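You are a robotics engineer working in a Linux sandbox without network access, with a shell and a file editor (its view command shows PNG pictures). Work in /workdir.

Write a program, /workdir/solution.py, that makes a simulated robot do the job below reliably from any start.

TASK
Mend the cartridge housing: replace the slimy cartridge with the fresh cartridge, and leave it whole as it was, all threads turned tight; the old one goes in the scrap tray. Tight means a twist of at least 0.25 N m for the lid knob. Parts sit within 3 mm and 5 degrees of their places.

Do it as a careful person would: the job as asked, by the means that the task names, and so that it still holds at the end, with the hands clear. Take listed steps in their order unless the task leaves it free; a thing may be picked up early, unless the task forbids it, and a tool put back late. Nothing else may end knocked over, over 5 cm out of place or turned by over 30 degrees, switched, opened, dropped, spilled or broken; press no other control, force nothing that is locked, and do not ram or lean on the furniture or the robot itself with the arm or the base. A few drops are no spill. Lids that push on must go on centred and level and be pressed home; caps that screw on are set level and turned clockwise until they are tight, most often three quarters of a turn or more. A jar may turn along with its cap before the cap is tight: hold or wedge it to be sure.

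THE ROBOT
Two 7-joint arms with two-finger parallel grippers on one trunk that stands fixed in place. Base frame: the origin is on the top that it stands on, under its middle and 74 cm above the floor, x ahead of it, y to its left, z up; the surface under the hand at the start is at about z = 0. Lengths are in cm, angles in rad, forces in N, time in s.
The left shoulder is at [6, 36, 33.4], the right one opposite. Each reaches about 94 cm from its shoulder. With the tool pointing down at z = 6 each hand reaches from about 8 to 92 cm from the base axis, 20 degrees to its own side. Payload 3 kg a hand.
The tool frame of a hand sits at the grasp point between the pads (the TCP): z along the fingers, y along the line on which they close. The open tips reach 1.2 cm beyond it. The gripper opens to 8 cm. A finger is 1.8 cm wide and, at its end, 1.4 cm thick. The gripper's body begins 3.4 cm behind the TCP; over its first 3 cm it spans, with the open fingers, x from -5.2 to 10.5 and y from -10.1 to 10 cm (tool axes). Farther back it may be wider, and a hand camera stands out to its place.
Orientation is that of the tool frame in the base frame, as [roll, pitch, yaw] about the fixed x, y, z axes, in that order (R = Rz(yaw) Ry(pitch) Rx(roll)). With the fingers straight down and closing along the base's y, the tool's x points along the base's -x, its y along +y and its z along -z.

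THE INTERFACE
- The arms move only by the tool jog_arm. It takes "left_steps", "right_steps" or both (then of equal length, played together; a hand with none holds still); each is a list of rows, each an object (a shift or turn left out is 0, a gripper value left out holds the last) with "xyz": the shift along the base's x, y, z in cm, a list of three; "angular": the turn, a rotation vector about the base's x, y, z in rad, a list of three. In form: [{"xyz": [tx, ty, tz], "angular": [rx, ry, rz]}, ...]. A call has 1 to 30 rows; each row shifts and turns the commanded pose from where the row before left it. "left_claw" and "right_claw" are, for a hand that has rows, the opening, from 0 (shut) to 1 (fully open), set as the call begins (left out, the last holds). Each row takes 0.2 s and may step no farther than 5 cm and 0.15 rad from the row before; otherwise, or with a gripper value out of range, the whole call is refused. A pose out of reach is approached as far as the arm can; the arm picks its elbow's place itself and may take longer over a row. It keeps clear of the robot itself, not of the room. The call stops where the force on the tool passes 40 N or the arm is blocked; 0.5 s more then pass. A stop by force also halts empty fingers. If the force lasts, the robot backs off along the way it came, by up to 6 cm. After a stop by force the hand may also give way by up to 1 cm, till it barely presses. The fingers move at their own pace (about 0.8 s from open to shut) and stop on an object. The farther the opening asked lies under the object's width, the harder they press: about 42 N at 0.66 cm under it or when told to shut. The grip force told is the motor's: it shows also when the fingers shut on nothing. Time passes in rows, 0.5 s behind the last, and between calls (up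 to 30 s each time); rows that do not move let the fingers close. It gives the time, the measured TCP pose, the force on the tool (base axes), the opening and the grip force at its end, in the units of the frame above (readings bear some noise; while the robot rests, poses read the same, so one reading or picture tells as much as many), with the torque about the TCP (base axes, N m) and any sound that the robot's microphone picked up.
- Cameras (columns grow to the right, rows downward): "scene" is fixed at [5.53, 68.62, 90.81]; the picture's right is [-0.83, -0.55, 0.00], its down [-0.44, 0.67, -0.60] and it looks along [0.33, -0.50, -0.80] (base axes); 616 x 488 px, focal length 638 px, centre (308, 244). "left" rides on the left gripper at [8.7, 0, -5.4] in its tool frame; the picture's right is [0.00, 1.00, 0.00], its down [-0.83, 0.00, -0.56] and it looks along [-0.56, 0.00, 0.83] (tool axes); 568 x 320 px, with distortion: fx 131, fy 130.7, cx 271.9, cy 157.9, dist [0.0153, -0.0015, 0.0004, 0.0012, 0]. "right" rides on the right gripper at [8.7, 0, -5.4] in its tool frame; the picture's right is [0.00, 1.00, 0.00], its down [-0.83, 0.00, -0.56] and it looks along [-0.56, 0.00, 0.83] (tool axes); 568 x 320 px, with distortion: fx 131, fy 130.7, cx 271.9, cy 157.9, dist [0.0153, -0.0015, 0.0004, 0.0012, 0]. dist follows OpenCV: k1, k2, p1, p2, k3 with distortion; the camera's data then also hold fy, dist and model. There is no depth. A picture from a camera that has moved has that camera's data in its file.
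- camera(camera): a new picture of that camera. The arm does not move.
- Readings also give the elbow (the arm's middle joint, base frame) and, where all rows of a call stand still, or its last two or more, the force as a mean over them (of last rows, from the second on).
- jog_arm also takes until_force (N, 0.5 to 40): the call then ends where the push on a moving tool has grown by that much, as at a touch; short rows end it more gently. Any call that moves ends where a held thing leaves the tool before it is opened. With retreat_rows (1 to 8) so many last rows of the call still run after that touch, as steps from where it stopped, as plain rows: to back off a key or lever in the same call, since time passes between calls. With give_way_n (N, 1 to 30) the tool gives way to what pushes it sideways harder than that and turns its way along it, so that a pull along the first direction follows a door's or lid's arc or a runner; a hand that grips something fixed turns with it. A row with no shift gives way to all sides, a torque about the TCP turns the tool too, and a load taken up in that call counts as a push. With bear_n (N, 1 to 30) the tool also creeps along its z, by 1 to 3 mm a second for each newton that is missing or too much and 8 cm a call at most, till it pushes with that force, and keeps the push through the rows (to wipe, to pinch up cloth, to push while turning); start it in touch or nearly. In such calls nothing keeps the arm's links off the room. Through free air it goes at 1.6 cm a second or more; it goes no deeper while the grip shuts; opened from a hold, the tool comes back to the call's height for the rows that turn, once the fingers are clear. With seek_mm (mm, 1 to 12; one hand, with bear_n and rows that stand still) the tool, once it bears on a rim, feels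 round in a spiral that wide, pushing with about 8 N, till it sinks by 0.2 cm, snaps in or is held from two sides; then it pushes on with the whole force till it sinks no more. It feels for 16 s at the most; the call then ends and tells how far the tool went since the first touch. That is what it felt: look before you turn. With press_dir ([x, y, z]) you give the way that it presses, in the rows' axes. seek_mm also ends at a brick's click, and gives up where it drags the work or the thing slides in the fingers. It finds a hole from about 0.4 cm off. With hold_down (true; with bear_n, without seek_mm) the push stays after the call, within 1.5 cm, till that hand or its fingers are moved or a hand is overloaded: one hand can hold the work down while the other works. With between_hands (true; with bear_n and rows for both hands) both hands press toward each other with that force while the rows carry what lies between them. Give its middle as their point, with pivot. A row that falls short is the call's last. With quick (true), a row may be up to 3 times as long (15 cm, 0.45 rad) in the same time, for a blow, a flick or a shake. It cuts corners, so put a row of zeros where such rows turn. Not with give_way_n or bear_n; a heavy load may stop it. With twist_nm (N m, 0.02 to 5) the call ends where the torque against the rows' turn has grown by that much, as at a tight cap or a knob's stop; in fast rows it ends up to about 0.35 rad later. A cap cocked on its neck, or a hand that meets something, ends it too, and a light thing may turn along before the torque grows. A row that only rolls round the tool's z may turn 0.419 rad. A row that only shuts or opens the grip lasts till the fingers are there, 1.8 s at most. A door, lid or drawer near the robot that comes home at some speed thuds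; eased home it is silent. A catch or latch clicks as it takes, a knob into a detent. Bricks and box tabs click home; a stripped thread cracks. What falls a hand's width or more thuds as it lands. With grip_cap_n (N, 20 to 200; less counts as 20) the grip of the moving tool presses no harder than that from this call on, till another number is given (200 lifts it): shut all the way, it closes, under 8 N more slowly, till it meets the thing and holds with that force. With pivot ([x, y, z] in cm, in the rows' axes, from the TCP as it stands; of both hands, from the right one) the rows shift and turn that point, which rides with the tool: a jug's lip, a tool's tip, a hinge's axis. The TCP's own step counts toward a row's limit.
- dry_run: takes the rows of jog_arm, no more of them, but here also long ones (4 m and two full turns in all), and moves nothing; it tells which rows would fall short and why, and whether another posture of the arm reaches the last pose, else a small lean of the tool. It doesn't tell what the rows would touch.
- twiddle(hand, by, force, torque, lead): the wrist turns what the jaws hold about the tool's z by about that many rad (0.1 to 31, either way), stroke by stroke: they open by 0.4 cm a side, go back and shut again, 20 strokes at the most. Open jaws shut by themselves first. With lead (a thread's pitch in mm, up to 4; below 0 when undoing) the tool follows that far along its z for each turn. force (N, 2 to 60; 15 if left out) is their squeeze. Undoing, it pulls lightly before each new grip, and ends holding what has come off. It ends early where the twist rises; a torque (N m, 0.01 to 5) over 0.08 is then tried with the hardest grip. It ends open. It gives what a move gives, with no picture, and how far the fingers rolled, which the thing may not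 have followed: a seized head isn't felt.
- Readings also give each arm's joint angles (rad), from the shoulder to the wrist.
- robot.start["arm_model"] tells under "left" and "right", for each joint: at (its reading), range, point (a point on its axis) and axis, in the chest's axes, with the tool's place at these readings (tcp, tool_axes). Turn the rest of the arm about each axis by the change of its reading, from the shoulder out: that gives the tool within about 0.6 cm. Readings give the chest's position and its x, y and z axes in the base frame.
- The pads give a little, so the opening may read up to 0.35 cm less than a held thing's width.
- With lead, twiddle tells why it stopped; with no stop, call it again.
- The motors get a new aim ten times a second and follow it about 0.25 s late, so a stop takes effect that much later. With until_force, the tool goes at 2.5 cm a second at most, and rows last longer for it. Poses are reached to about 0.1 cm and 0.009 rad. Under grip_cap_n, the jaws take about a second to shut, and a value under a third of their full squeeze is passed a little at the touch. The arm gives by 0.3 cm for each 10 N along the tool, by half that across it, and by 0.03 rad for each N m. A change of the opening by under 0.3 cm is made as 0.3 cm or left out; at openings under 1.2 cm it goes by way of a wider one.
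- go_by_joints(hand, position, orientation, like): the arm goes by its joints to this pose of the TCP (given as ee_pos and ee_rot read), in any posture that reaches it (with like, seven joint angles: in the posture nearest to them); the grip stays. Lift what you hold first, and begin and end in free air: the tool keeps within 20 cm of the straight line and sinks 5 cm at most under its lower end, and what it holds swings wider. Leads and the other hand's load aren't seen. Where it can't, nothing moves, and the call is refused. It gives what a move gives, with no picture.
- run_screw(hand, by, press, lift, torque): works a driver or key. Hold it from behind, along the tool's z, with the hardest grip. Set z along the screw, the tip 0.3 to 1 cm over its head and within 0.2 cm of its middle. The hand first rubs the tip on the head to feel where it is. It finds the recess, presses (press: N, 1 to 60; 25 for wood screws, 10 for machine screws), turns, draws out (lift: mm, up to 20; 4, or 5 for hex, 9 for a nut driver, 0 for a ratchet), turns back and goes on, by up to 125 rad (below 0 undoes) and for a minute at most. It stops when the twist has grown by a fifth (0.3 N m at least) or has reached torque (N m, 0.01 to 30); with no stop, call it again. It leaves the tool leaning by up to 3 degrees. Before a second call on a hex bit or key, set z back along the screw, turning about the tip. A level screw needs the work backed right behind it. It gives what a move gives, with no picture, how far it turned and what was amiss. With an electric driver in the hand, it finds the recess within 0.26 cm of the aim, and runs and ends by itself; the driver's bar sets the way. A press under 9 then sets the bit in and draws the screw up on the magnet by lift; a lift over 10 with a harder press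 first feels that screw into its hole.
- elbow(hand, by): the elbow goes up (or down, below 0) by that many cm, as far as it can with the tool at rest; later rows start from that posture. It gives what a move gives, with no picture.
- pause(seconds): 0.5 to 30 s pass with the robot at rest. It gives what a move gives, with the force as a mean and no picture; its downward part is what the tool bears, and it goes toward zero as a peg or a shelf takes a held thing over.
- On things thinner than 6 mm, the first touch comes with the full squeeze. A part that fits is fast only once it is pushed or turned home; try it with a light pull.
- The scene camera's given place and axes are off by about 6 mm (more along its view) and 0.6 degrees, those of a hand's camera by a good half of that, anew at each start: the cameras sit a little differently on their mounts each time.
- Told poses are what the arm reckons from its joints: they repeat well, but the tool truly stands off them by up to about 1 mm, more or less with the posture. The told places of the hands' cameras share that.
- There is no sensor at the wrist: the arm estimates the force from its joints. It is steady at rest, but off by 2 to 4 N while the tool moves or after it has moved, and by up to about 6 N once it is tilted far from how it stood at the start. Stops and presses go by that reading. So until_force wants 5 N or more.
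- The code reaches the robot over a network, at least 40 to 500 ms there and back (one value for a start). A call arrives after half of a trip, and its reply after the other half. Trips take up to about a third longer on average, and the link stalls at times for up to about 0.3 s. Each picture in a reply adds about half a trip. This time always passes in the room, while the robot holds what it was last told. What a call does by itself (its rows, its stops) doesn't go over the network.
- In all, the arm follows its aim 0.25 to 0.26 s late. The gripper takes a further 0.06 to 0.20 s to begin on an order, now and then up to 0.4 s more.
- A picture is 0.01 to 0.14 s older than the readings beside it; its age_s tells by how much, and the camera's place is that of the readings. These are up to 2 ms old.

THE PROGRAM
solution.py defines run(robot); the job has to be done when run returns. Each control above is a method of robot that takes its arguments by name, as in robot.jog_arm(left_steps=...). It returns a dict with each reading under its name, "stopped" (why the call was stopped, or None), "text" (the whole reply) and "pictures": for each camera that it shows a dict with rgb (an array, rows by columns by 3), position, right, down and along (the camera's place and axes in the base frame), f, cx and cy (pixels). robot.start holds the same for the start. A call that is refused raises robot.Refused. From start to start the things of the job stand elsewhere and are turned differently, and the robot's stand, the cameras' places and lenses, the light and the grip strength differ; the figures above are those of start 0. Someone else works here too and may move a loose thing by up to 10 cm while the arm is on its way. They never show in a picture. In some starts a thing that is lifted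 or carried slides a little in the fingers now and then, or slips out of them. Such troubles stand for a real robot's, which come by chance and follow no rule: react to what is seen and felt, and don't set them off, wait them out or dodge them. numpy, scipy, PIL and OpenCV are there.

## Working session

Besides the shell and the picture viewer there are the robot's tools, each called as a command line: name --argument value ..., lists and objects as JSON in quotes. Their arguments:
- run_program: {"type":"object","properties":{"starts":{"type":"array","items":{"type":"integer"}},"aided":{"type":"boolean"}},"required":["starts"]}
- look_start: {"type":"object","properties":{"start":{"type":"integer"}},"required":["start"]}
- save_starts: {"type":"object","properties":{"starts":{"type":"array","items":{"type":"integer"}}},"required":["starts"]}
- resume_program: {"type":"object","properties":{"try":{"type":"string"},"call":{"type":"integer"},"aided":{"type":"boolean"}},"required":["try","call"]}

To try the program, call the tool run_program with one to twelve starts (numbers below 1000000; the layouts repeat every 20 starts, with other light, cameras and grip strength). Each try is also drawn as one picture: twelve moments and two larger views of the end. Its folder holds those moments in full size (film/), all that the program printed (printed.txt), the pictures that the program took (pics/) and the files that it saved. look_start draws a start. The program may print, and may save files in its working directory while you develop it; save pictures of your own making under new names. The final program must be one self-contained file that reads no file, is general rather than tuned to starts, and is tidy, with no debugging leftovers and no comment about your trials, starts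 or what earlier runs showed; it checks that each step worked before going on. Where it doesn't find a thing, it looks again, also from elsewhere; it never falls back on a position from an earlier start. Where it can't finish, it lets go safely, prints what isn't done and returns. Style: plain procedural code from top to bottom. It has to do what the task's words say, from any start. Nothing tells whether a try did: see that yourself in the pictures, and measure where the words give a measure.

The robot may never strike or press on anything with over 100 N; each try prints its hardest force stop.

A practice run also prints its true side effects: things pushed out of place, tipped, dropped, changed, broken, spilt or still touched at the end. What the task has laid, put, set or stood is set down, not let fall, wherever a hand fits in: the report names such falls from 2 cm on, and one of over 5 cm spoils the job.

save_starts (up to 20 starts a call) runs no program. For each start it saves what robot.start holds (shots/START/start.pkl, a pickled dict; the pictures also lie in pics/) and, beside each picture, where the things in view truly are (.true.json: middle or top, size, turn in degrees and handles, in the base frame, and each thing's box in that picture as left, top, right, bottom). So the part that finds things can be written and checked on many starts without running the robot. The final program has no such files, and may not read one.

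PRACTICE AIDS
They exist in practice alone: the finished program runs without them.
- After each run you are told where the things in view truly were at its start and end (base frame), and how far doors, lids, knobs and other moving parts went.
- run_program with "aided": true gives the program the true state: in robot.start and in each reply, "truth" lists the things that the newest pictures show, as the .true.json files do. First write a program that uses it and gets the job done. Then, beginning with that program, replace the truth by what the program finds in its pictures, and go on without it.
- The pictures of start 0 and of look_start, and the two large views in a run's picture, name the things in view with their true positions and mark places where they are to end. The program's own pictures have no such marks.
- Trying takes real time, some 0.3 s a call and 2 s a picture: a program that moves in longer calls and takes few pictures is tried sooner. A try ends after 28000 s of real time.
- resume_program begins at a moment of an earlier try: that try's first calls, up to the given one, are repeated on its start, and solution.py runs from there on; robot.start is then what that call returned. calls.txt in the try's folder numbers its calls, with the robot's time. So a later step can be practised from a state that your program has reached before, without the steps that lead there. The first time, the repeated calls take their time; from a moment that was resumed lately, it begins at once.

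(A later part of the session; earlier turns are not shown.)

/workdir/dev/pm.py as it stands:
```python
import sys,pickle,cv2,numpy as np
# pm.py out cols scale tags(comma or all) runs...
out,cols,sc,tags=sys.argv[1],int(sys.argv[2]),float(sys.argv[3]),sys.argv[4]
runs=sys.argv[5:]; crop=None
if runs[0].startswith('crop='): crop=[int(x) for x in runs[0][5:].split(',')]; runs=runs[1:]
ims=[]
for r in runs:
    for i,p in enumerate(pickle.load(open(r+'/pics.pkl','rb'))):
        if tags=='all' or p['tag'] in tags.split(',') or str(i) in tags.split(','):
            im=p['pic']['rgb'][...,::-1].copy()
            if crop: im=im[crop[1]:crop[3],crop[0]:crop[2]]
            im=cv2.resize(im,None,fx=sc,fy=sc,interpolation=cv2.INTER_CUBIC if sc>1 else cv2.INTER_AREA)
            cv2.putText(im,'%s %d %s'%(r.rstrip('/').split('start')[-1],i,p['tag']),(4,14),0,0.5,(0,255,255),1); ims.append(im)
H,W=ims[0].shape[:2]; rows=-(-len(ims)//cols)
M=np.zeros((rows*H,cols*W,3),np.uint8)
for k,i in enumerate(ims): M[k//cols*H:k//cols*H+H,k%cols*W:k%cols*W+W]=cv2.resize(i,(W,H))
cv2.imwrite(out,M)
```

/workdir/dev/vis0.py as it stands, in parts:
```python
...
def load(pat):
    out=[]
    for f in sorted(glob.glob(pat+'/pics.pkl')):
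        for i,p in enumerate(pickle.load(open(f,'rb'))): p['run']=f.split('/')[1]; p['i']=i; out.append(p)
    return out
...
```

```bash
cd /workdir; f(){ grep -v -E "best_way|best_guess|unreachable|snap" runs/020_start$1/log.txt | awk -v a=$2 -v b=$3 '$1>=a && $1<=b' | sed 's/stopped in row [0-9]* (\(right\|left\) hand)://; s/the force on the tool changed.*/TOUCH/; s/; the comm.*//' | cut -c1-200; }; declare -f f > dev/f.sh; sed -i 's|runs/020_start$1|runs/$1|' dev/f.sh; f 0 440 900; echo ======; f 3 440 700
```

```text
 449.3    feel_down  right ([51.76, -3.12, 1.8],1.80,0.00) -> True at ([51.7, -3.07, 1.75],1.80,0.00) gap 6.97 F [0.8, 1.5, 1.6]  thud
 452.1   pick -> True at ([51.85, -3.1, 1.84],1.79,-0.01) gap 4.34 F [0.5, 1.8, 1.2]  thud
 452.1   > set_down  right knob [35.02, 10.18, 19.0]
 457.8     feel_down  right ([35.02, 10.18, 22.8],1.79,0.00) -> True at ([34.99, 10.18, 22.83],1.80,0.00) gap 4.34 F [0.0, 2.6, 0.2]  thud
 460.4      move  right (([35.02, 10.18, 20.2],1.79,0.00)) 0.25 -> False at ([35.0, 10.05, 20.86],1.79,-0.00) gap 4.34 F [-0.8, -0.2, 0.3]  TOUCH
 461.4      move  right (([35.02, 10.18, 20.2],1.79,0.00)) 0.25 -> False at ([35.0, 10.05, 20.86],1.79,0.00) gap 4.34 F [-0.4, 0.2, 0.2]  TOUCH
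 461.4     feel_down  right ([35.02, 10.18, 20.2],1.79,0.00) 0.25 -> False at ([35.0, 10.05, 20.86],1.79,0.00) gap 4.34 F [-0.4, 0.2, 0.2]  TOUCH
 461.4    lower  right ([35.02, 10.18, 20.8],1.79,0.00) -> 0.06 at ([35.0, 10.05, 20.86],1.79,0.00) gap 4.34 F [-0.4, 0.2, 0.2]  TOUCH
 461.4   set_down -> True at ([35.0, 10.05, 20.86],1.79,0.00) gap 4.34 F [-0.4, 0.2, 0.2]  TOUCH
 598.1   tighten_knob  right -> True at ([34.69, 10.18, 20.52],2.29,-0.01) gap 6.7 F [0.6, 1.7, 0.5] the twist at the wrist rose to the torque asked for thud
 599.7  shift -> True 
 599.7  > find  knob right
 603.0   measure pic knob [34.5, 10.25, 18.5] -> ([34.74, 10.2, 18.46],-0.35) 
 603.0  find -> True where [34.74, 10.2, 18.5] err [0.04, 0.1, 0.0] tilt 0
 603.0  > set_aside  knob
 603.0   > find  knob None
 605.0    measure pic knob [34.5, 10.25, 18.5] -> ([34.73, 10.21, 18.45],-0.35) 
 605.0   find -> True where [34.73, 10.21, 18.5] err [0.03, 0.11, 0.0] tilt 0
 605.0   free_spot knob -> [38.75, -10.75, 0.0] 
 605.0   > shift  right knob [38.75, -10.75, 0.0]
 605.0    > pick  right knob
 612.3     feel_down  right ([34.73, 10.21, 20.3],1.22,0.00) -> True at ([34.71, 10.14, 20.29],1.22,-0.00) gap 7.0 F [-0.3, 1.1, 0.2]  thud
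 764.6     undo_knob  right -> None at ([34.91, 10.12, 21.37],4.05,-0.00) gap 4.34 F [0.8, 1.4, -0.6]  thud
 764.6    pick -> True at ([34.91, 10.12, 21.37],4.05,-0.00) gap 4.34 F [0.8, 1.4, -0.6]  thud
 764.6    > set_down  right knob [38.75, -10.75, 0.0]
 778.3      feel_down  right ([38.75, -10.75, 3.8],2.21,0.00) -> True at ([38.83, -10.79, 3.73],2.21,0.00) gap 4.34 F [0.6, 1.3, 0.1]  thud
 781.0       move  right (([38.75, -10.75, 1.2],2.21,0.00)) 0.25 -> False at ([38.72, -10.81, 1.7],2.21,0.00) gap 4.34 F [-0.2, 1.5, 0.6]  TOUCH
 782.2       move  right (([38.75, -10.75, 1.2],2.21,0.00)) 0.25 -> False at ([38.73, -10.8, 1.72],2.22,0.00) gap 4.34 F [0.0, 0.4, 0.8]  TOUCH
 782.2      feel_down  right ([38.75, -10.75, 1.2],2.21,0.00) 0.25 -> False at ([38.73, -10.8, 1.72],2.22,0.00) gap 4.34 F [0.0, 0.4, 0.8]  TOUCH
 782.2     lower  right ([38.75, -10.75, 1.8],2.21,0.00) -> -0.08 at ([38.73, -10.8, 1.72],2.22,0.00) gap 4.34 F [0.0, 0.4, 0.8]  TOUCH
 782.2    set_down -> True at ([38.73, -10.8, 1.72],2.22,0.00) gap 4.34 F [0.0, 0.4, 0.8]  TOUCH
 785.7   shift -> True 
 785.7   > find  knob None
 794.2    feel_down  right ([35.72, -10.75, 10.02],3.14,0.71) -> True at ([35.78, -10.75, 10.07],3.14,0.71) gap 7.94 F [1.2, 3.4, -1.4]  thud
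 794.2    measure pic knob [38.75, -10.5, 0.0] -> ([38.7, -10.6, -0.11],-0.40) 
 794.2   find -> True where [38.7, -10.6, 0.0] err [0.0, 0.1, 0.0] tilt 0
 794.2  set_aside -> None 
 794.2  > find  lid right
 798.0   measure pic lid [35.25, 10.25, 12.7] -> ([34.81, 10.23, 12.76],0.40) 
 798.0  find -> True where [34.81, 10.23, 12.7] err [0.01, 0.13, 0.0] tilt 0
 798.0  > find  knob None
 807.3   feel_down  right ([35.67, -10.6, 10.02],3.14,0.71) -> True at ([35.65, -10.59, 10.11],3.14,0.71) gap 7.94 F [2.8, 2.9, -2.5]  thud
 807.3   measure pic knob [38.5, -10.5, 0.0] -> ([38.7, -10.59, -0.11],-0.40) 
 807.3  find -> True where [38.7, -10.59, 0.0] err [-0.0, 0.11, 0.0] tilt 0
 807.3  > shift  right knob [34.81, 10.23, 18.5]
 807.3   > pick  right knob
 820.3    feel_down  right ([38.7, -10.59, 1.8],1.17,0.00) -> True at ([38.71, -10.64, 1.78],1.17,-0.00) gap 6.95 F [0.9, 1.3, -0.1]  thud
 823.3   pick -> True at ([38.65, -10.58, 1.82],1.17,-0.00) gap 4.34 F [0.5, 0.8, -0.6]  thud
 823.3   > set_down  right knob [34.81, 10.23, 19.0]
 829.1     feel_down  right ([34.81, 10.23, 22.8],1.17,0.00) -> True at ([34.85, 10.21, 22.87],1.17,0.01) gap 4.34 F [0.2, 1.9, -0.4]  thud
 831.9      move  right (([34.81, 10.23, 20.2],1.17,0.00)) 0.25 -> False at ([34.84, 10.18, 20.77],1.17,-0.00) gap 4.34 F [-2.2, 2.7, 0.0]  TOUCH
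 833.0      move  right (([34.81, 10.23, 20.2],1.17,0.00)) 0.25 -> False at ([34.85, 10.18, 20.77],1.17,-0.00) gap 4.34 F [-3.6, 2.5, 0.5]  TOUCH
 833.0     feel_down  right ([34.81, 10.23, 20.2],1.17,0.00) 0.25 -> False at ([34.85, 10.18, 20.77],1.17,-0.00) gap 4.34 F [-3.6, 2.5, 0.5]  TOUCH
 833.0    lower  right ([34.81, 10.23, 20.8],1.17,0.00) -> -0.03 at ([34.85, 10.18, 20.77],1.17,-0.00) gap 4.34 F [-3.6, 2.5, 0.5]  TOUCH
 833.0   set_down -> True at ([34.85, 10.18, 20.77],1.17,-0.00) gap 4.34 F [-3.6, 2.5, 0.5]  TOUCH
======
 561.3   tighten_knob  right -> True at ([24.65, 4.53, 20.17],1.23,0.01) gap 6.72 F [1.3, -1.1, 0.0] the twist at the wrist rose to the torque asked for 
 562.9  shift -> True 
 562.9  > find  knob right
 565.8   measure pic knob [24.5, 4.25, 18.5] -> ([24.55, 4.34, 18.47],-0.30) 
 565.8  find -> True where [24.55, 4.34, 18.5] err [-0.15, -0.06, 0.0] tilt 0
 565.8  > set_aside  knob
 565.8   > find  knob None
 567.7    measure pic knob [24.5, 4.25, 18.5] -> ([24.54, 4.33, 18.46],-0.30) 
 567.7   find -> True where [24.54, 4.33, 18.5] err [-0.16, -0.07, 0.0] tilt 0
 567.7   free_spot knob -> [30.5, -15.5, 0.0] 
 567.7   > shift  right knob [30.5, -15.5, 0.0]
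 567.7    > pick  right knob
 573.3     feel_down  right ([24.54, 4.33, 20.3],1.27,0.00) -> True at ([24.49, 4.34, 20.25],1.27,-0.01) gap 7.0 F [0.2, 0.4, 1.3]  
```

```bash
cd /workdir; . dev/f.sh; f 020_start3 395 562 | grep -v "  move"; echo =====; f 020_start8 405 600 | grep -v "  move" | head -50; echo ====; f 020_start10 470 520 | head -30; ls runs/020_start3; grep -n twiddle runs/020_start3/calls.txt | cut -c1-250
```

```text
 397.0   measure pic lid [25.25, 5.25, 12.7] -> ([24.88, 5.02, 12.72],0.34) 
 397.0  find -> True where [24.88, 5.02, 12.7] err [-0.02, -0.08, 0.0] tilt 0
 397.0 fit -> None 
 397.0 > fit  knob
 397.0  > find  lid right
 398.9   measure pic lid [25.25, 5.25, 12.7] -> ([24.87, 5.04, 12.83],-0.48) 
 398.9  find -> True where [24.87, 5.04, 12.7] err [-0.03, -0.06, 0.0] tilt 0
 398.9  > find  knob None
 407.9   feel_down  right ([44.49, -6.52, 10.02],0.52,0.71) -> True at ([44.51, -6.48, 10.07],0.53,0.71) gap 7.98 F [0.7, 0.6, 0.5]  
 407.9   measure pic knob [42.0, -8.0, 0.0] -> ([41.88, -8.01, -0.05],0.49) 
 407.9  find -> True where [41.88, -8.01, 0.0] err [-0.12, -0.01, 0.0] tilt 0
 407.9  > shift  right knob [24.87, 5.04, 18.5]
 407.9   > pick  right knob
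 420.0    feel_down  right ([41.88, -8.01, 1.8],2.06,0.00) -> True at ([41.77, -8.08, 1.77],2.06,-0.01) gap 6.96 F [0.1, -0.7, 1.1]  
 423.0   pick -> True at ([41.9, -7.98, 1.81],2.06,0.00) gap 4.38 F [-0.3, -0.2, 1.1]  
 423.0   > set_down  right knob [24.87, 5.04, 19.0]
 428.6     feel_down  right ([24.87, 5.04, 22.8],2.06,0.00) -> True at ([24.85, 5.04, 22.8],2.06,0.00) gap 4.38 F [0.3, -0.4, 1.7]  
 432.4     feel_down  right ([24.87, 5.04, 20.2],2.06,0.00) 0.25 -> False at ([24.97, 5.06, 20.82],2.06,0.00) gap 4.38 F [0.4, -0.1, 0.8]  TOUCH
 432.4    lower  right ([24.87, 5.04, 20.8],2.06,0.00) -> 0.02 at ([24.97, 5.06, 20.82],2.06,0.00) gap 4.38 F [0.4, -0.1, 0.8]  TOUCH
 432.4   set_down -> True at ([24.97, 5.06, 20.82],2.06,0.00) gap 4.38 F [0.4, -0.1, 0.8]  TOUCH
 561.3   tighten_knob  right -> True at ([24.65, 4.53, 20.17],1.23,0.01) gap 6.72 F [1.3, -1.1, 0.0] the twist at the wrist rose to the torque asked for 
=====
 407.4   measure pic lid [30.25, 5.0, 12.7] -> ([29.8, 5.15, 12.79],0.10) 
 407.4  find -> True where [29.8, 5.15, 12.7] err [-0.1, 0.05, 0.0] tilt 0
 407.4 fit -> None 
 407.4 > fit  knob
 407.4  > find  lid right
 410.2   measure pic lid [30.0, 5.25, 12.7] -> ([29.81, 5.16, 12.79],-0.22) 
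 410.2  find -> True where [29.81, 5.16, 12.7] err [-0.09, 0.06, 0.0] tilt 0
 410.2  > find  knob None
 420.6   feel_down  right ([51.93, 2.68, 10.02],1.05,0.71) -> True at ([51.94, 2.69, 10.08],1.05,0.72) gap 7.99 F [-0.6, 1.0, 0.3]  
 420.6   measure pic knob [50.25, 0.0, 0.0] -> ([50.41, 0.05, -0.05],0.32) 
 420.6  find -> True where [50.41, 0.05, 0.0] err [-0.19, 0.05, 0.0] tilt 0
 420.6  > shift  right knob [29.81, 5.16, 18.5]
 420.6   > pick  right knob
 434.5    feel_down  right ([50.41, 0.05, 1.8],2.93,0.00) -> True at ([50.42, 0.07, 1.79],2.93,-0.01) gap 7.0 F [2.5, 0.5, 1.9]  
 442.3   pick -> False at ([50.43, 0.02, 6.79],2.93,0.00) gap 6.4 F [1.6, -0.1, -1.3]  
 442.3  shift -> False 
 442.3  > find  knob None
 452.6   feel_down  right ([51.92, 2.67, 10.02],1.05,0.71) -> True at ([51.9, 2.59, 9.99],1.05,0.72) gap 7.99 F [1.3, 1.5, 0.7]  
 452.6   measure pic knob [43.75, 4.5, 0.0] -> ([44.63, 5.11, 0.47],0.28) 
 462.3   feel_down  right ([46.77, 7.25, 10.02],0.79,0.71) -> True at ([46.78, 7.23, 10.03],0.78,0.71) gap 7.99 F [1.4, 1.4, 1.8]  
 462.3   measure pic knob [44.25, 5.25, 0.0] -> ([44.32, 5.38, -0.03],0.31) 
 462.3  find -> True where [44.32, 5.38, 0.0] err [-0.18, 0.08, 0.0] tilt 0
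 462.3  > find  lid right
 466.5   measure pic lid [30.25, 5.25, 12.7] -> ([29.79, 5.15, 12.86],0.26) 
 466.5  find -> True where [29.79, 5.15, 12.7] err [-0.11, 0.05, 0.0] tilt 0
 466.5  > find  knob None
 476.4   feel_down  right ([46.47, 7.52, 10.02],0.79,0.71) -> True at ([46.51, 7.49, 10.02],0.78,0.72) gap 7.99 F [-0.4, 0.8, -0.3]  
 476.4   measure pic knob [44.25, 5.25, 0.0] -> ([44.31, 5.4, -0.01],0.32) 
 476.4  find -> True where [44.31, 5.4, 0.0] err [-0.19, 0.1, 0.0] tilt 0
 476.4  > shift  right knob [29.79, 5.15, 18.5]
 476.4   > pick  right knob
 494.1    feel_down  right ([44.31, 5.4, 1.8],2.94,0.00) -> False at ([44.53, 5.59, 2.39],2.94,0.01) gap 7.0 F [1.0, 1.3, 0.6]  the arm was blocked (forearm on something outside)
 495.9   pick -> False at ([44.52, 5.62, 7.39],2.94,0.00) gap 7.0 F [-0.5, -0.8, -0.1]  
 495.9  shift -> False 
 495.9  > find  knob None
 508.8   feel_down  right ([46.45, 7.54, 10.02],0.79,0.71) -> True at ([46.58, 7.58, 9.96],0.79,0.72) gap 7.99 F [2.9, 0.4, 0.8]  
 508.8   measure pic knob [44.25, 5.25, 0.0] -> ([44.31, 5.39, -0.05],0.32) 
 508.8  find -> True where [44.31, 5.39, 0.0] err [-0.19, 0.09, 0.0] tilt 0
 508.8  > find  lid right
 513.0   measure pic lid [30.25, 5.25, 12.7] -> ([29.8, 5.18, 12.81],-0.06) 
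 513.0  find -> True where [29.8, 5.18, 12.7] err [-0.1, 0.08, 0.0] tilt 0
 513.0  > find  knob None
 523.0   feel_down  right ([46.45, 7.53, 10.02],0.79,0.71) -> True at ([46.43, 7.55, 10.09],0.79,0.71) gap 7.99 F [1.8, 3.5, 1.0]  
 523.0   measure pic knob [44.25, 5.25, 0.0] -> ([44.3, 5.36, -0.01],0.32) 
 523.0  find -> True where [44.3, 5.36, 0.0] err [-0.2, 0.06, 0.0] tilt 0
 523.0  > shift  right knob [29.8, 5.18, 18.5]
 523.0   > pick  right knob
 539.4    feel_down  right ([44.3, 5.36, 1.8],2.94,0.00) -> True at ([44.53, 5.41, 2.21],2.93,0.01) gap 7.0 F [1.1, -0.4, 0.7]  
 542.9   pick -> True at ([44.65, 5.5, 2.24],2.94,0.01) gap 4.36 F [0.0, 0.3, 0.9]  
 542.9   > set_down  right knob [29.8, 5.18, 19.0]
====
 472.3   feel_down  right ([46.76, -33.83, 10.02],1.05,0.71) -> True at ([46.67, -33.82, 10.0],1.05,0.71) gap 7.98 F [-2.0, 0.0, -0.7]  thud
 472.3   measure pic knob [45.25, -36.5, 0.0] -> ([45.24, -36.46, -1.15],-0.47) 
 472.3  find -> True where [45.24, -36.46, -1.15] err [-0.06, 0.04, -1.15] tilt 180
 472.3  > shift  right knob [24.9, -5.0, 18.5]
 472.3   > pick  right knob
 483.1     move  right (([45.24, -36.46, 0.65],1.10,0.00)) 1.00 -> False at ([45.08, -36.51, 1.19],1.10,0.00) gap 6.98 F [0.7, 0.1, 1.0]  TOUCH
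 484.1     move  right (([45.24, -36.46, 0.65],1.10,0.00)) 1.00 -> False at ([45.15, -36.54, 1.19],1.11,-0.00) gap 6.98 F [0.2, 1.4, 0.5]  the force on the tool passed its limit at 40 N (the readings 
 484.1    feel_down  right ([45.24, -36.46, 0.65],1.10,0.00) -> False at ([45.15, -36.54, 1.19],1.11,-0.00) gap 6.98 F [0.2, 1.4, 0.5]  the force on the tool passed its limit at 40 N (the readings are
 485.8   pick -> False at ([45.14, -36.54, 6.19],1.10,0.00) gap 6.98 F [-0.6, 1.6, -1.2]  thud
 485.8  shift -> False 
 485.8  > find  knob None
 493.2   feel_down  right ([46.75, -33.83, 10.02],1.05,0.71) -> True at ([46.74, -33.87, 10.0],1.05,0.71) gap 7.98 F [-1.4, 1.4, -0.2]  thud
 493.2   measure pic knob [45.25, -36.5, 0.0] -> ([45.23, -36.46, -1.17],-0.47) 
 493.2  find -> True where [45.23, -36.46, -1.17] err [-0.07, 0.04, -1.17] tilt 180
 493.2  > find  lid right
 497.8   measure pic lid [25.25, -5.25, 12.7] -> ([24.9, -5.0, 12.69],0.18) 
 497.8  find -> True where [24.9, -5.0, 12.7] err [0.0, 0.0, 0.0] tilt 0
 497.8  > find  knob None
 508.0   feel_down  right ([46.75, -33.83, 10.02],1.05,0.71) -> True at ([46.8, -33.82, 10.01],1.05,0.72) gap 7.98 F [-1.4, 0.4, -1.5]  thud
 508.0   measure pic knob [45.25, -36.5, 0.0] -> ([45.24, -36.45, -1.13],-0.46) 
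 508.0  find -> True where [45.24, -36.45, -1.13] err [-0.06, 0.05, -1.13] tilt 180
 508.0  > shift  right knob [24.9, -5.0, 18.5]
 508.0   > pick  right knob
 518.7     move  right (([45.24, -36.45, 0.67],1.11,0.00)) 1.00 -> False at ([45.35, -36.46, 1.2],1.11,-0.00) gap 6.98 F [1.2, 1.1, 1.4]  TOUCH
 519.8     move  right (([45.24, -36.45, 0.67],1.11,0.00)) 1.00 -> False at ([45.32, -36.47, 1.2],1.11,-0.00) gap 6.98 F [0.8, 0.6, 1.5]  TOUCH
 519.8    feel_down  right ([45.24, -36.45, 0.67],1.11,0.00) -> False at ([45.32, -36.47, 1.2],1.11,-0.00) gap 6.98 F [0.8, 0.6, 1.5]  TOUCH
calls.txt
film
film.png
log.txt
pics
pics.pkl
printed.txt
solution.py
state.pkl
25:25 100.5 s twiddle
26:26 161.6 s twiddle
160:160 486.8 s twiddle
161:161 548.2 s twiddle
162:162 561.3 s twiddle
174:174 587.3 s twiddle
175:175 650.8 s twiddle
176:176 713.1 s twiddle
177:177 731.4 s twiddle
210:210 854.4 s twiddle
211:211 915.3 s twiddle
212:212 928.3 s twiddle
```

```bash
cd /workdir; sed -n 155,162p runs/020_start3/calls.txt; python - <<'E'
import pickle,numpy as np
s=pickle.load(open('shots/0/start.pkl','rb')); m=s['arm_model']['right']
print(type(m), m if not isinstance(m,dict) else {k:v for k,v in m.items()})
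print(s['right_ee_pos'])
E
cat > solution.py <<'E'
import numpy as np
def run(robot):
    r=robot.start
    def show(t,r):
        k=[x for x in r.get('truth',[]) if x['name'] in('lid knob','housing lid')]
        print(t,r['time'],r['right_ee_pos'],np.round(r['right_ee_rot'],3),r.get('fingers rolled'),r.get('strokes'),(r['stopped'] or '')[:30],[(x['centre'][:2],x['yaw']) for x in k],np.round(r['right_joint angles'],2))
    show('start',r)
    for i in range(8):
        r=robot.twiddle(hand='right',by=4.5,force=20,lead=1.25,torque=0.5); show(i,r)
        if r['stopped']: break
    r=robot.twiddle(hand='right',by=0.6,force=20,lead=1.25,torque=0.45); show('check',r); print(r['text'])
E
```

```text
155 427.4 s jog_arm
156 428.6 s jog_arm
157 431.3 s jog_arm
158 432.4 s jog_arm
159 433.6 s jog_arm
160 486.8 s twiddle
161 548.2 s twiddle
162 561.3 s twiddle
<class 'dict'> {'at': [0.52918, 0.20089, 0.07505, 1.61129, -0.01536, 1.32889, 0.6065], 'range': [[-2.86234, 2.86234], [-1.72788, 1.72788], [-2.86234, 2.86234], [0.10472, 3.03687], [-2.86234, 2.86234], [-0.57596, 3.12414], [-3.64774, 2.07694]], 'point': [[6.0, -36.0, 0.0], [6.0, -36.0, 0.0], [11.44, -32.82, 30.97], [18.09, -28.21, 29.33], [50.42, -5.94, 28.18], [50.42, -5.94, 28.18], [57.66, -0.92, 17.49]], 'axis': [[0.0, 0.0, 1.0], [-0.5049, 0.8632, 0.0], [0.1722, 0.1007, 0.9799], [-0.5669, 0.8237, 0.015], [0.7979, 0.5535, -0.2385], [-0.57, 0.8217, 0.0], [0.0009, 0.0007, -1.0]], 'slides': [False, False, False, False, False, False, False], 'tcp': [57.67, -0.91, 7.49], 'tool_axes': [[-1.0, 0.0, -0.0009], [0.0, 1.0, 0.0007], [0.0009, 0.0007, -1.0]]}
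[57.69, -0.9, 40.89]
```

resume_program --try "020_start3" --call 159 --aided true

```text
start 3: the program ran to its end; ended at 588 s after 7 calls; force stops 0; side effects: none; picture: runs/021_start3/film.png
truly, at the start (base frame, cm): fresh cartridge middle [28.9, -19.4, 6.3], turned -129.0 degrees; housing lid middle [25.0, 5.0, 15.6], turned -90.0 degrees; lid knob middle [25.0, 5.0, 19.9], turned -90.0 degrees; scrap top [24.9, 33.4, 0.4], turned -105.0 degrees; leaflet middle [48.6, 28.9, 13.3], turned -90.0 degrees
truly, at the end (base frame, cm): fresh cartridge middle [24.6, 4.5, 8.3], turned -104.0 degrees; housing lid middle [24.5, 4.5, 15.6], turned -95.0 degrees; lid knob middle [24.6, 4.5, 19.9], turned -39.0 degrees; slimy cartridge middle [25.1, 33.3, 6.7], turned -135.0 degrees; scrap top [24.9, 33.4, 0.4], turned -105.0 degrees; housing tank middle [24.6, 4.5, 9.9], turned -95.0 degrees; spacer comb middle [8.0, 21.0, 1.0], turned -99.0 degrees; scrap tray middle [24.9, 33.4, 1.5], turned -105.0 degrees; leaflet middle [48.6, 28.9, 13.3], turned -90.0 degrees
start 433.6 [24.89, 5.07, 20.82] [-3.138e+00 -2.000e-03 -1.080e+00] None None  [([24.9, 5.1], -90.0), ([25.0, 5.0], -2.0)] [-0.09 -0.26  1.25  2.52  0.37  0.74 -1.19]
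0 452.0 [24.8, 4.74, 20.83] [-3.134  0.    -2.44 ] 4.503 3  [([24.6, 4.5], -94.0), ([24.6, 4.5], 100.0)] [-0.07 -0.28  1.23  2.53  0.38  0.75  0.16]
1 471.4 [24.66, 4.49, 20.78] [-3.135  0.007  2.477] 4.503 3  [([24.6, 4.5], -94.0), ([24.6, 4.5], -159.0)] [-0.04 -0.27  1.2   2.53  0.36  0.75  1.54]
2 499.6 [24.66, 4.46, 20.67] [-3.133 -0.011 -2.034] 4.503 3  [([24.6, 4.5], -94.0), ([24.6, 4.5], -56.0)] [ 0.37 -0.14  0.78  2.54  0.14  0.71 -0.07]
3 519.6 [24.63, 4.48, 20.58] [-3.128  0.005  2.885] 4.503 3  [([24.6, 4.5], -94.0), ([24.6, 4.5], 45.0)] [ 0.18 -0.17  0.97  2.54  0.2   0.72  1.25]
4 548.2 [24.66, 4.47, 20.44] [-3.126 -0.019 -1.63 ] 4.503 3  [([24.6, 4.5], -94.0), ([24.7, 4.5], 146.0)] [ 0.3  -0.14  0.86  2.55  0.13  0.7  -0.46]
5 575.0 [24.64, 4.46, 20.32] [-3.131 -0.021 -1.681] 2.862 4 the twist at the wrist rose to [([24.6, 4.6], -94.0), ([24.6, 4.5], -37.0)] [ 0.31 -0.13  0.84  2.54  0.13  0.71 -0.41]
check 588.1 [24.63, 4.49, 20.28] [-3.135 -0.024 -1.737] 0.017 2 the twist at the wrist rose to [([24.5, 4.5], -95.0), ([24.6, 4.5], -39.0)] [ 0.31 -0.13  0.84  2.54  0.13  0.72 -0.35]
time: 588.1
left_ee_pos: [28.02, 62.02, 44.97]
left_ee_rot: [-3.14, 0.002, 3.141]
left_contact_force: [1.5, 1.0, 0.9]
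left_mean force: [1.52, 1.03, 0.98]
left_moment: [-0.02, 0.31, 0.07]
left_finger_gap: 7.94
left_grip_force: 0.2
left_joint angles: [-0.246, -0.791, -0.443, 2.395, -0.309, 1.489, -0.543]
left_elbow: [-11.61, 35.19, 60.91]
right_ee_pos: [24.63, 4.49, 20.28]
right_ee_rot: [-3.135, -0.024, -1.737]
right_contact_force: [-0.8, 0.3, -0.3]
right_mean force: [-0.81, 0.26, -0.23]
right_moment: [-0.03, -0.25, 0.0]
right_finger_gap: 6.68
right_grip_force: 0.0
right_joint angles: [0.312, -0.129, 0.84, 2.539, 0.127, 0.716, -0.354]
right_elbow: [5.42, -29.71, 65.5]
chest position: [0.01, -0.01, 33.41]
chest axes: [[1.0, 0.0, 0.0], [0.0, 1.0, 0.0], [0.0, 0.0, 1.0]]
fingers rolled: 0.017
strokes: 2
stopped: the twist at the wrist rose to the torque asked for
```

```bash
cd /workdir; for s in 0 2 3 7 8 11 13 15 16 17; do echo "== $s"; grep -E -B1 "tighten_knob" runs/020_start$s/log.txt | cut -c1-110; done; grep -h tight runs/017_*/printed.txt | cut -c1-70;  grep -h ^housing runs/017_*/printed.txt | cut -c1-20 | tr '\n' ' '
cat > solution.py <<'E'
import numpy as np
def run(robot):
    r=robot.start
    def show(t,r):
        k=[x for x in r.get('truth',[]) if x['name'] in('lid knob','housing lid')]
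        print(t,r['time'],r['right_ee_pos'],np.round(r['right_ee_rot'],2).tolist(),r['right_finger_gap'],r['right_contact_force'],r.get('fingers rolled'),r.get('strokes'),(r['stopped'] or '')[:30],[(x['centre'][:2],x['yaw']) for x in k],np.round(r['right_joint angles'],2))
    show('start',r)
    for i in range(6):
        r=robot.twiddle(hand='right',by=0.8,force=20,lead=1.25,torque=0.5); show(i,r)
E
```

```text
== 0
 461.4   set_down -> True at ([35.0, 10.05, 20.86],1.79,0.00) gap 4.34 F [-0.4, 0.2, 0.2] stopped in row 2 (ri
 598.1   tighten_knob  right -> True at ([34.69, 10.18, 20.52],2.29,-0.01) gap 6.7 F [0.6, 1.7, 0.5] the twist
--
 833.0   set_down -> True at ([34.85, 10.18, 20.77],1.17,-0.00) gap 4.34 F [-3.6, 2.5, 0.5] stopped in row 2 (
 969.5   tighten_knob  right -> True at ([34.59, 10.1, 20.18],1.65,0.02) gap 6.68 F [0.4, 0.5, -0.7] the twist
--
1204.6   set_down -> True at ([34.58, 10.09, 20.84],1.25,0.00) gap 4.34 F [2.0, 1.3, 1.4] stopped in row 3 (ri
1339.1   tighten_knob  right -> True at ([34.38, 9.87, 20.28],1.75,-0.01) gap 6.68 F [0.1, 0.8, 0.3] the twist
== 2
 427.8   set_down -> True at ([35.03, -0.05, 20.8],1.71,0.01) gap 4.36 F [-4.1, 0.8, 2.6] stopped in row 3 (ri
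 568.9   tighten_knob  right -> True at ([35.13, 0.13, 20.1],1.12,-0.00) gap 6.69 F [1.2, 0.6, 1.2] the twist 
== 3
 432.4   set_down -> True at ([24.97, 5.06, 20.82],2.06,0.00) gap 4.38 F [0.4, -0.1, 0.8] stopped in row 2 (ri
 561.3   tighten_knob  right -> True at ([24.65, 4.53, 20.17],1.23,0.01) gap 6.72 F [1.3, -1.1, 0.0] the twist
--
 799.8   set_down -> True at ([24.45, 3.93, 20.81],1.46,-0.01) gap 4.38 F [2.2, -1.2, 0.9] stopped in row 2 (r
 928.3   tighten_knob  right -> True at ([24.33, 4.08, 20.15],1.91,-0.01) gap 6.68 F [1.0, -1.4, -1.2] the twi
== 7
 479.1   set_down -> True at ([34.97, -4.95, 20.72],2.74,0.00) gap 4.35 F [-1.2, 0.5, 1.6] stopped in row 3 (r
 603.6   tighten_knob  right -> True at ([35.12, -4.93, 19.6],-0.02,0.01) gap 6.7 F [-1.7, 1.5, -1.3] the twis
== 8
 633.0   set_down -> True at ([29.58, 4.56, 20.87],1.36,0.00) gap 4.36 F [0.2, 1.9, 1.7] stopped in row 3 (rig
 764.3   tighten_knob  right -> True at ([29.48, 4.63, 20.16],1.84,-0.00) gap 6.7 F [1.8, -0.2, 0.1] the twist
== 11
 518.1   set_down -> True at ([24.91, 0.06, 20.82],0.74,0.00) gap 4.33 F [1.0, -3.0, -0.9] stopped in row 4 (r
 650.7   tighten_knob  right -> True at ([25.02, 0.13, 20.09],0.99,-0.02) gap 6.69 F [-0.8, -0.3, -1.4] the tw
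== 13
 435.0   set_down -> True at ([35.09, 4.98, 20.84],2.93,0.00) gap 4.35 F [2.2, -0.2, -2.5] stopped in row 3 (r
 555.3   tighten_knob  right -> True at ([34.94, 5.07, 20.16],0.29,-0.01) gap 6.67 F [-0.6, -1.0, -1.8] the tw
== 15
 420.5   set_down -> True at ([30.03, -0.03, 20.84],2.92,0.00) gap 4.37 F [0.9, -0.2, 1.3] stopped in row 3 (r
 553.1   tighten_knob  right -> True at ([29.9, 0.01, 20.15],2.28,-0.02) gap 6.68 F [-0.6, 0.3, 0.0] the twist
== 16
 442.8   set_down -> True at ([19.96, 0.06, 20.76],2.09,-0.00) gap 4.37 F [4.2, 3.6, 0.8] stopped in row 3 (ri
 575.0   tighten_knob  right -> True at ([19.95, -0.04, 20.32],1.14,0.00) gap 6.67 F [-0.1, 2.8, -1.4] the twi
== 17
 396.0   set_down -> True at ([35.07, 5.03, 21.23],1.61,-0.00) gap 4.36 F [-2.2, 2.2, 1.6] stopped in row 2 (r
 546.8   tighten_knob  right -> True at ([34.88, 4.98, 20.56],1.33,-0.01) gap 6.69 F [-0.4, 2.1, 1.5] the twis
  tight 25.2 t527 r [35.09  9.91 20.6 ] gap 6.7 F [0.7, 1.1, 1.1] the 
  tight 27.4 t527 r [34.97  0.09 20.26] gap 6.69 F [-0.8, -0.1, -0.1] 
  tight 25.5 t477 r [29.86 -4.85 20.37] gap 6.68 F [0.0, 0.4, -0.5] th
  tight 25.3 t522 r [34.95 -0.05 20.22] gap 6.69 F [0.1, -1.1, -0.6] t
  tight 27.3 t509 r [25.06 -9.94 20.95] gap 6.67 F [0.8, -1.3, 1.7] th
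  tight 25.6 t479 r [25.05  4.92 20.35] gap 6.7 F [-1.6, -1.2, 0.4] th
  tight 25.1 t573 r [35.04 -4.98 19.79] gap 6.68 F [-2.4, 1.2, 0.0] th
  tight 25.5 t499 r [25.05 -9.99 20.36] gap 6.68 F [1.1, -1.7, 0.2] th
housing [35. 10.] fr housing [35.  0.] fr housing [25. -5.] fr housing [30. -5.] fr housing [35.  0.] fr housing [25.  5.] fr housing [ 25. -10.]  housing [25.  5.] fr housing [35. -5.] fr housing [ 25. -10.]  
```

resume_program --try "020_start3" --call 159 --aided true

```text
start 3: the program ran to its end; ended at 487 s after 6 calls; force stops 0; side effects: none; picture: runs/022_start3/film.png
truly, at the start (base frame, cm): fresh cartridge middle [28.9, -19.4, 6.3], turned -129.0 degrees; housing lid middle [25.0, 5.0, 15.6], turned -90.0 degrees; lid knob middle [25.0, 5.0, 19.9], turned -90.0 degrees; scrap top [24.9, 33.4, 0.4], turned -105.0 degrees; leaflet middle [48.6, 28.9, 13.3], turned -90.0 degrees
truly, at the end (base frame, cm): housing lid middle [25.1, 4.9, 15.6], turned -91.0 degrees; lid knob middle [25.1, 4.8, 20.3], turned 81.0 degrees; slimy cartridge middle [25.1, 33.3, 6.7], turned -135.0 degrees; housing tank middle [25.1, 4.8, 9.9], turned -91.0 degrees; spacer comb middle [8.0, 21.0, 1.0], turned -99.0 degrees; scrap tray middle [24.9, 33.4, 1.5], turned -105.0 degrees; leaflet middle [48.6, 28.9, 13.3], turned -90.0 degrees
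start 433.6 [24.89, 5.07, 20.82] [-3.14, -0.0, -1.08] 4.38 [5.5, 5.5, -2.1] None None  [([24.9, 5.1], -90.0), ([25.0, 5.0], -2.0)] [-0.09 -0.26  1.25  2.52  0.37  0.74 -1.19]
0 439.3 [24.71, 4.95, 20.87] [-3.13, 0.0, -1.88] 6.68 [0.7, 0.9, -0.3] 0.803 1  [([25.0, 4.9], -90.0), ([25.1, 4.9], -48.0)] [-0.03 -0.25  1.19  2.53  0.33  0.73 -0.36]
1 446.0 [25.05, 4.9, 20.89] [-3.14, 0.0, -2.68] 6.68 [0.5, 0.4, -0.4] 0.803 1  [([25.0, 4.9], -90.0), ([25.1, 4.9], -93.0)] [-0.03 -0.24  1.18  2.53  0.32  0.73  0.44]
2 452.6 [25.08, 4.86, 20.95] [3.14, 0.0, 2.8] 6.68 [0.5, 0.1, -0.9] 0.803 1  [([25.0, 4.9], -91.0), ([25.1, 4.9], -140.0)] [-0.07 -0.26  1.22  2.52  0.36  0.74  1.22]
3 459.3 [25.12, 4.85, 20.97] [3.14, 0.0, 2.0] 6.68 [0.4, 0.3, -1.0] 0.803 1  [([25.1, 4.9], -91.0), ([25.1, 4.8], 174.0)] [-0.14 -0.33  1.3   2.52  0.46  0.77  1.94]
4 473.2 [25.12, 4.79, 20.92] [-3.14, 0.0, 2.16] 6.68 [1.3, 1.1, 0.4] 0.803 1  [([25.1, 4.9], -91.0), ([25.1, 4.8], 127.0)] [-0.04 -0.24  1.19  2.52  0.33  0.74  1.87]
5 486.8 [25.12, 4.79, 20.9] [-3.14, 0.01, 2.15] 6.75 [1.1, 0.5, -0.6] 0.803 1  [([25.1, 4.9], -91.0), ([25.1, 4.8], 81.0)] [ 0.05 -0.2   1.1   2.52  0.26  0.73  1.94]
```

```bash
cd /workdir; sed -i 's/    k=M.free_spot(.knob.); M.where\[.knob.\]=k; l=M.free_spot(.lid.); M.where\[.lid.\]=l/    k=l=None\n    try: k=M.free_spot("knob"); M.where["knob"]=k; l=M.free_spot("lid"); M.where["lid"]=l\n    except M.Stuck: pass/' /tmp/t6.py; python /tmp/t6.py runs/020_*; python dev/pm.py pics/m2.png 2 1.0 0,1 runs/020_start1
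```

```text
runs/020_start0 [0.97, 1.0, 0.75] under 2.0 [47.5 -7.5  0. ] [ 41.25 -22.25   0.  ]
runs/020_start1 [0.95, 0.96, 0.81] under 7.0 [ 53.25 -16.     0.  ] [ 57.75 -29.     0.  ]
runs/020_start10 [0.98, 1.0, 0.84] under 0.0 [ 47.5 -10.5   0. ] [ 30.25 -40.25   0.  ]
runs/020_start11 [0.97, 0.99, 0.81] under 0.0 [ 42.75 -13.5    0.  ] [ 45.25 -29.     0.  ]
runs/020_start13 [0.96, 1.0, 0.83] under 1.1 [55.   -0.75  0.  ] [ 50.75 -16.     0.  ]
runs/020_start15 [0.98, 0.97, 0.78] under 3.2 [50.25 -6.5   0.  ] [ 42.   -20.75   0.  ]
runs/020_start16 [0.96, 0.96, 0.78] under 15.5 [ 37.5  -12.75   0.  ] [ 41.75 -28.     0.  ]
runs/020_start17 [0.94, 1.0, 0.78] under 0.0 [ 48.25 -12.75   0.  ] [ 47.  -28.5   0. ]
runs/020_start2 [0.98, 0.98, 0.86] under 11.3 [ 48.   -17.75   0.  ] [54.25 -6.75  0.  ]
runs/020_start3 [0.96, 1.0, 0.79] under 0.4 [42.25 -8.25  0.  ] [57.75 -6.5   0.  ]
runs/020_start7 [0.97, 0.98, 0.88] under 5.2 [ 55.75 -10.75   0.  ] [ 51.75 -26.     0.  ]
runs/020_start8 [0.99, 0.98, 0.77] under 7.1 [50.25  0.    0.  ] [ 37.25 -17.     0.  ]
```

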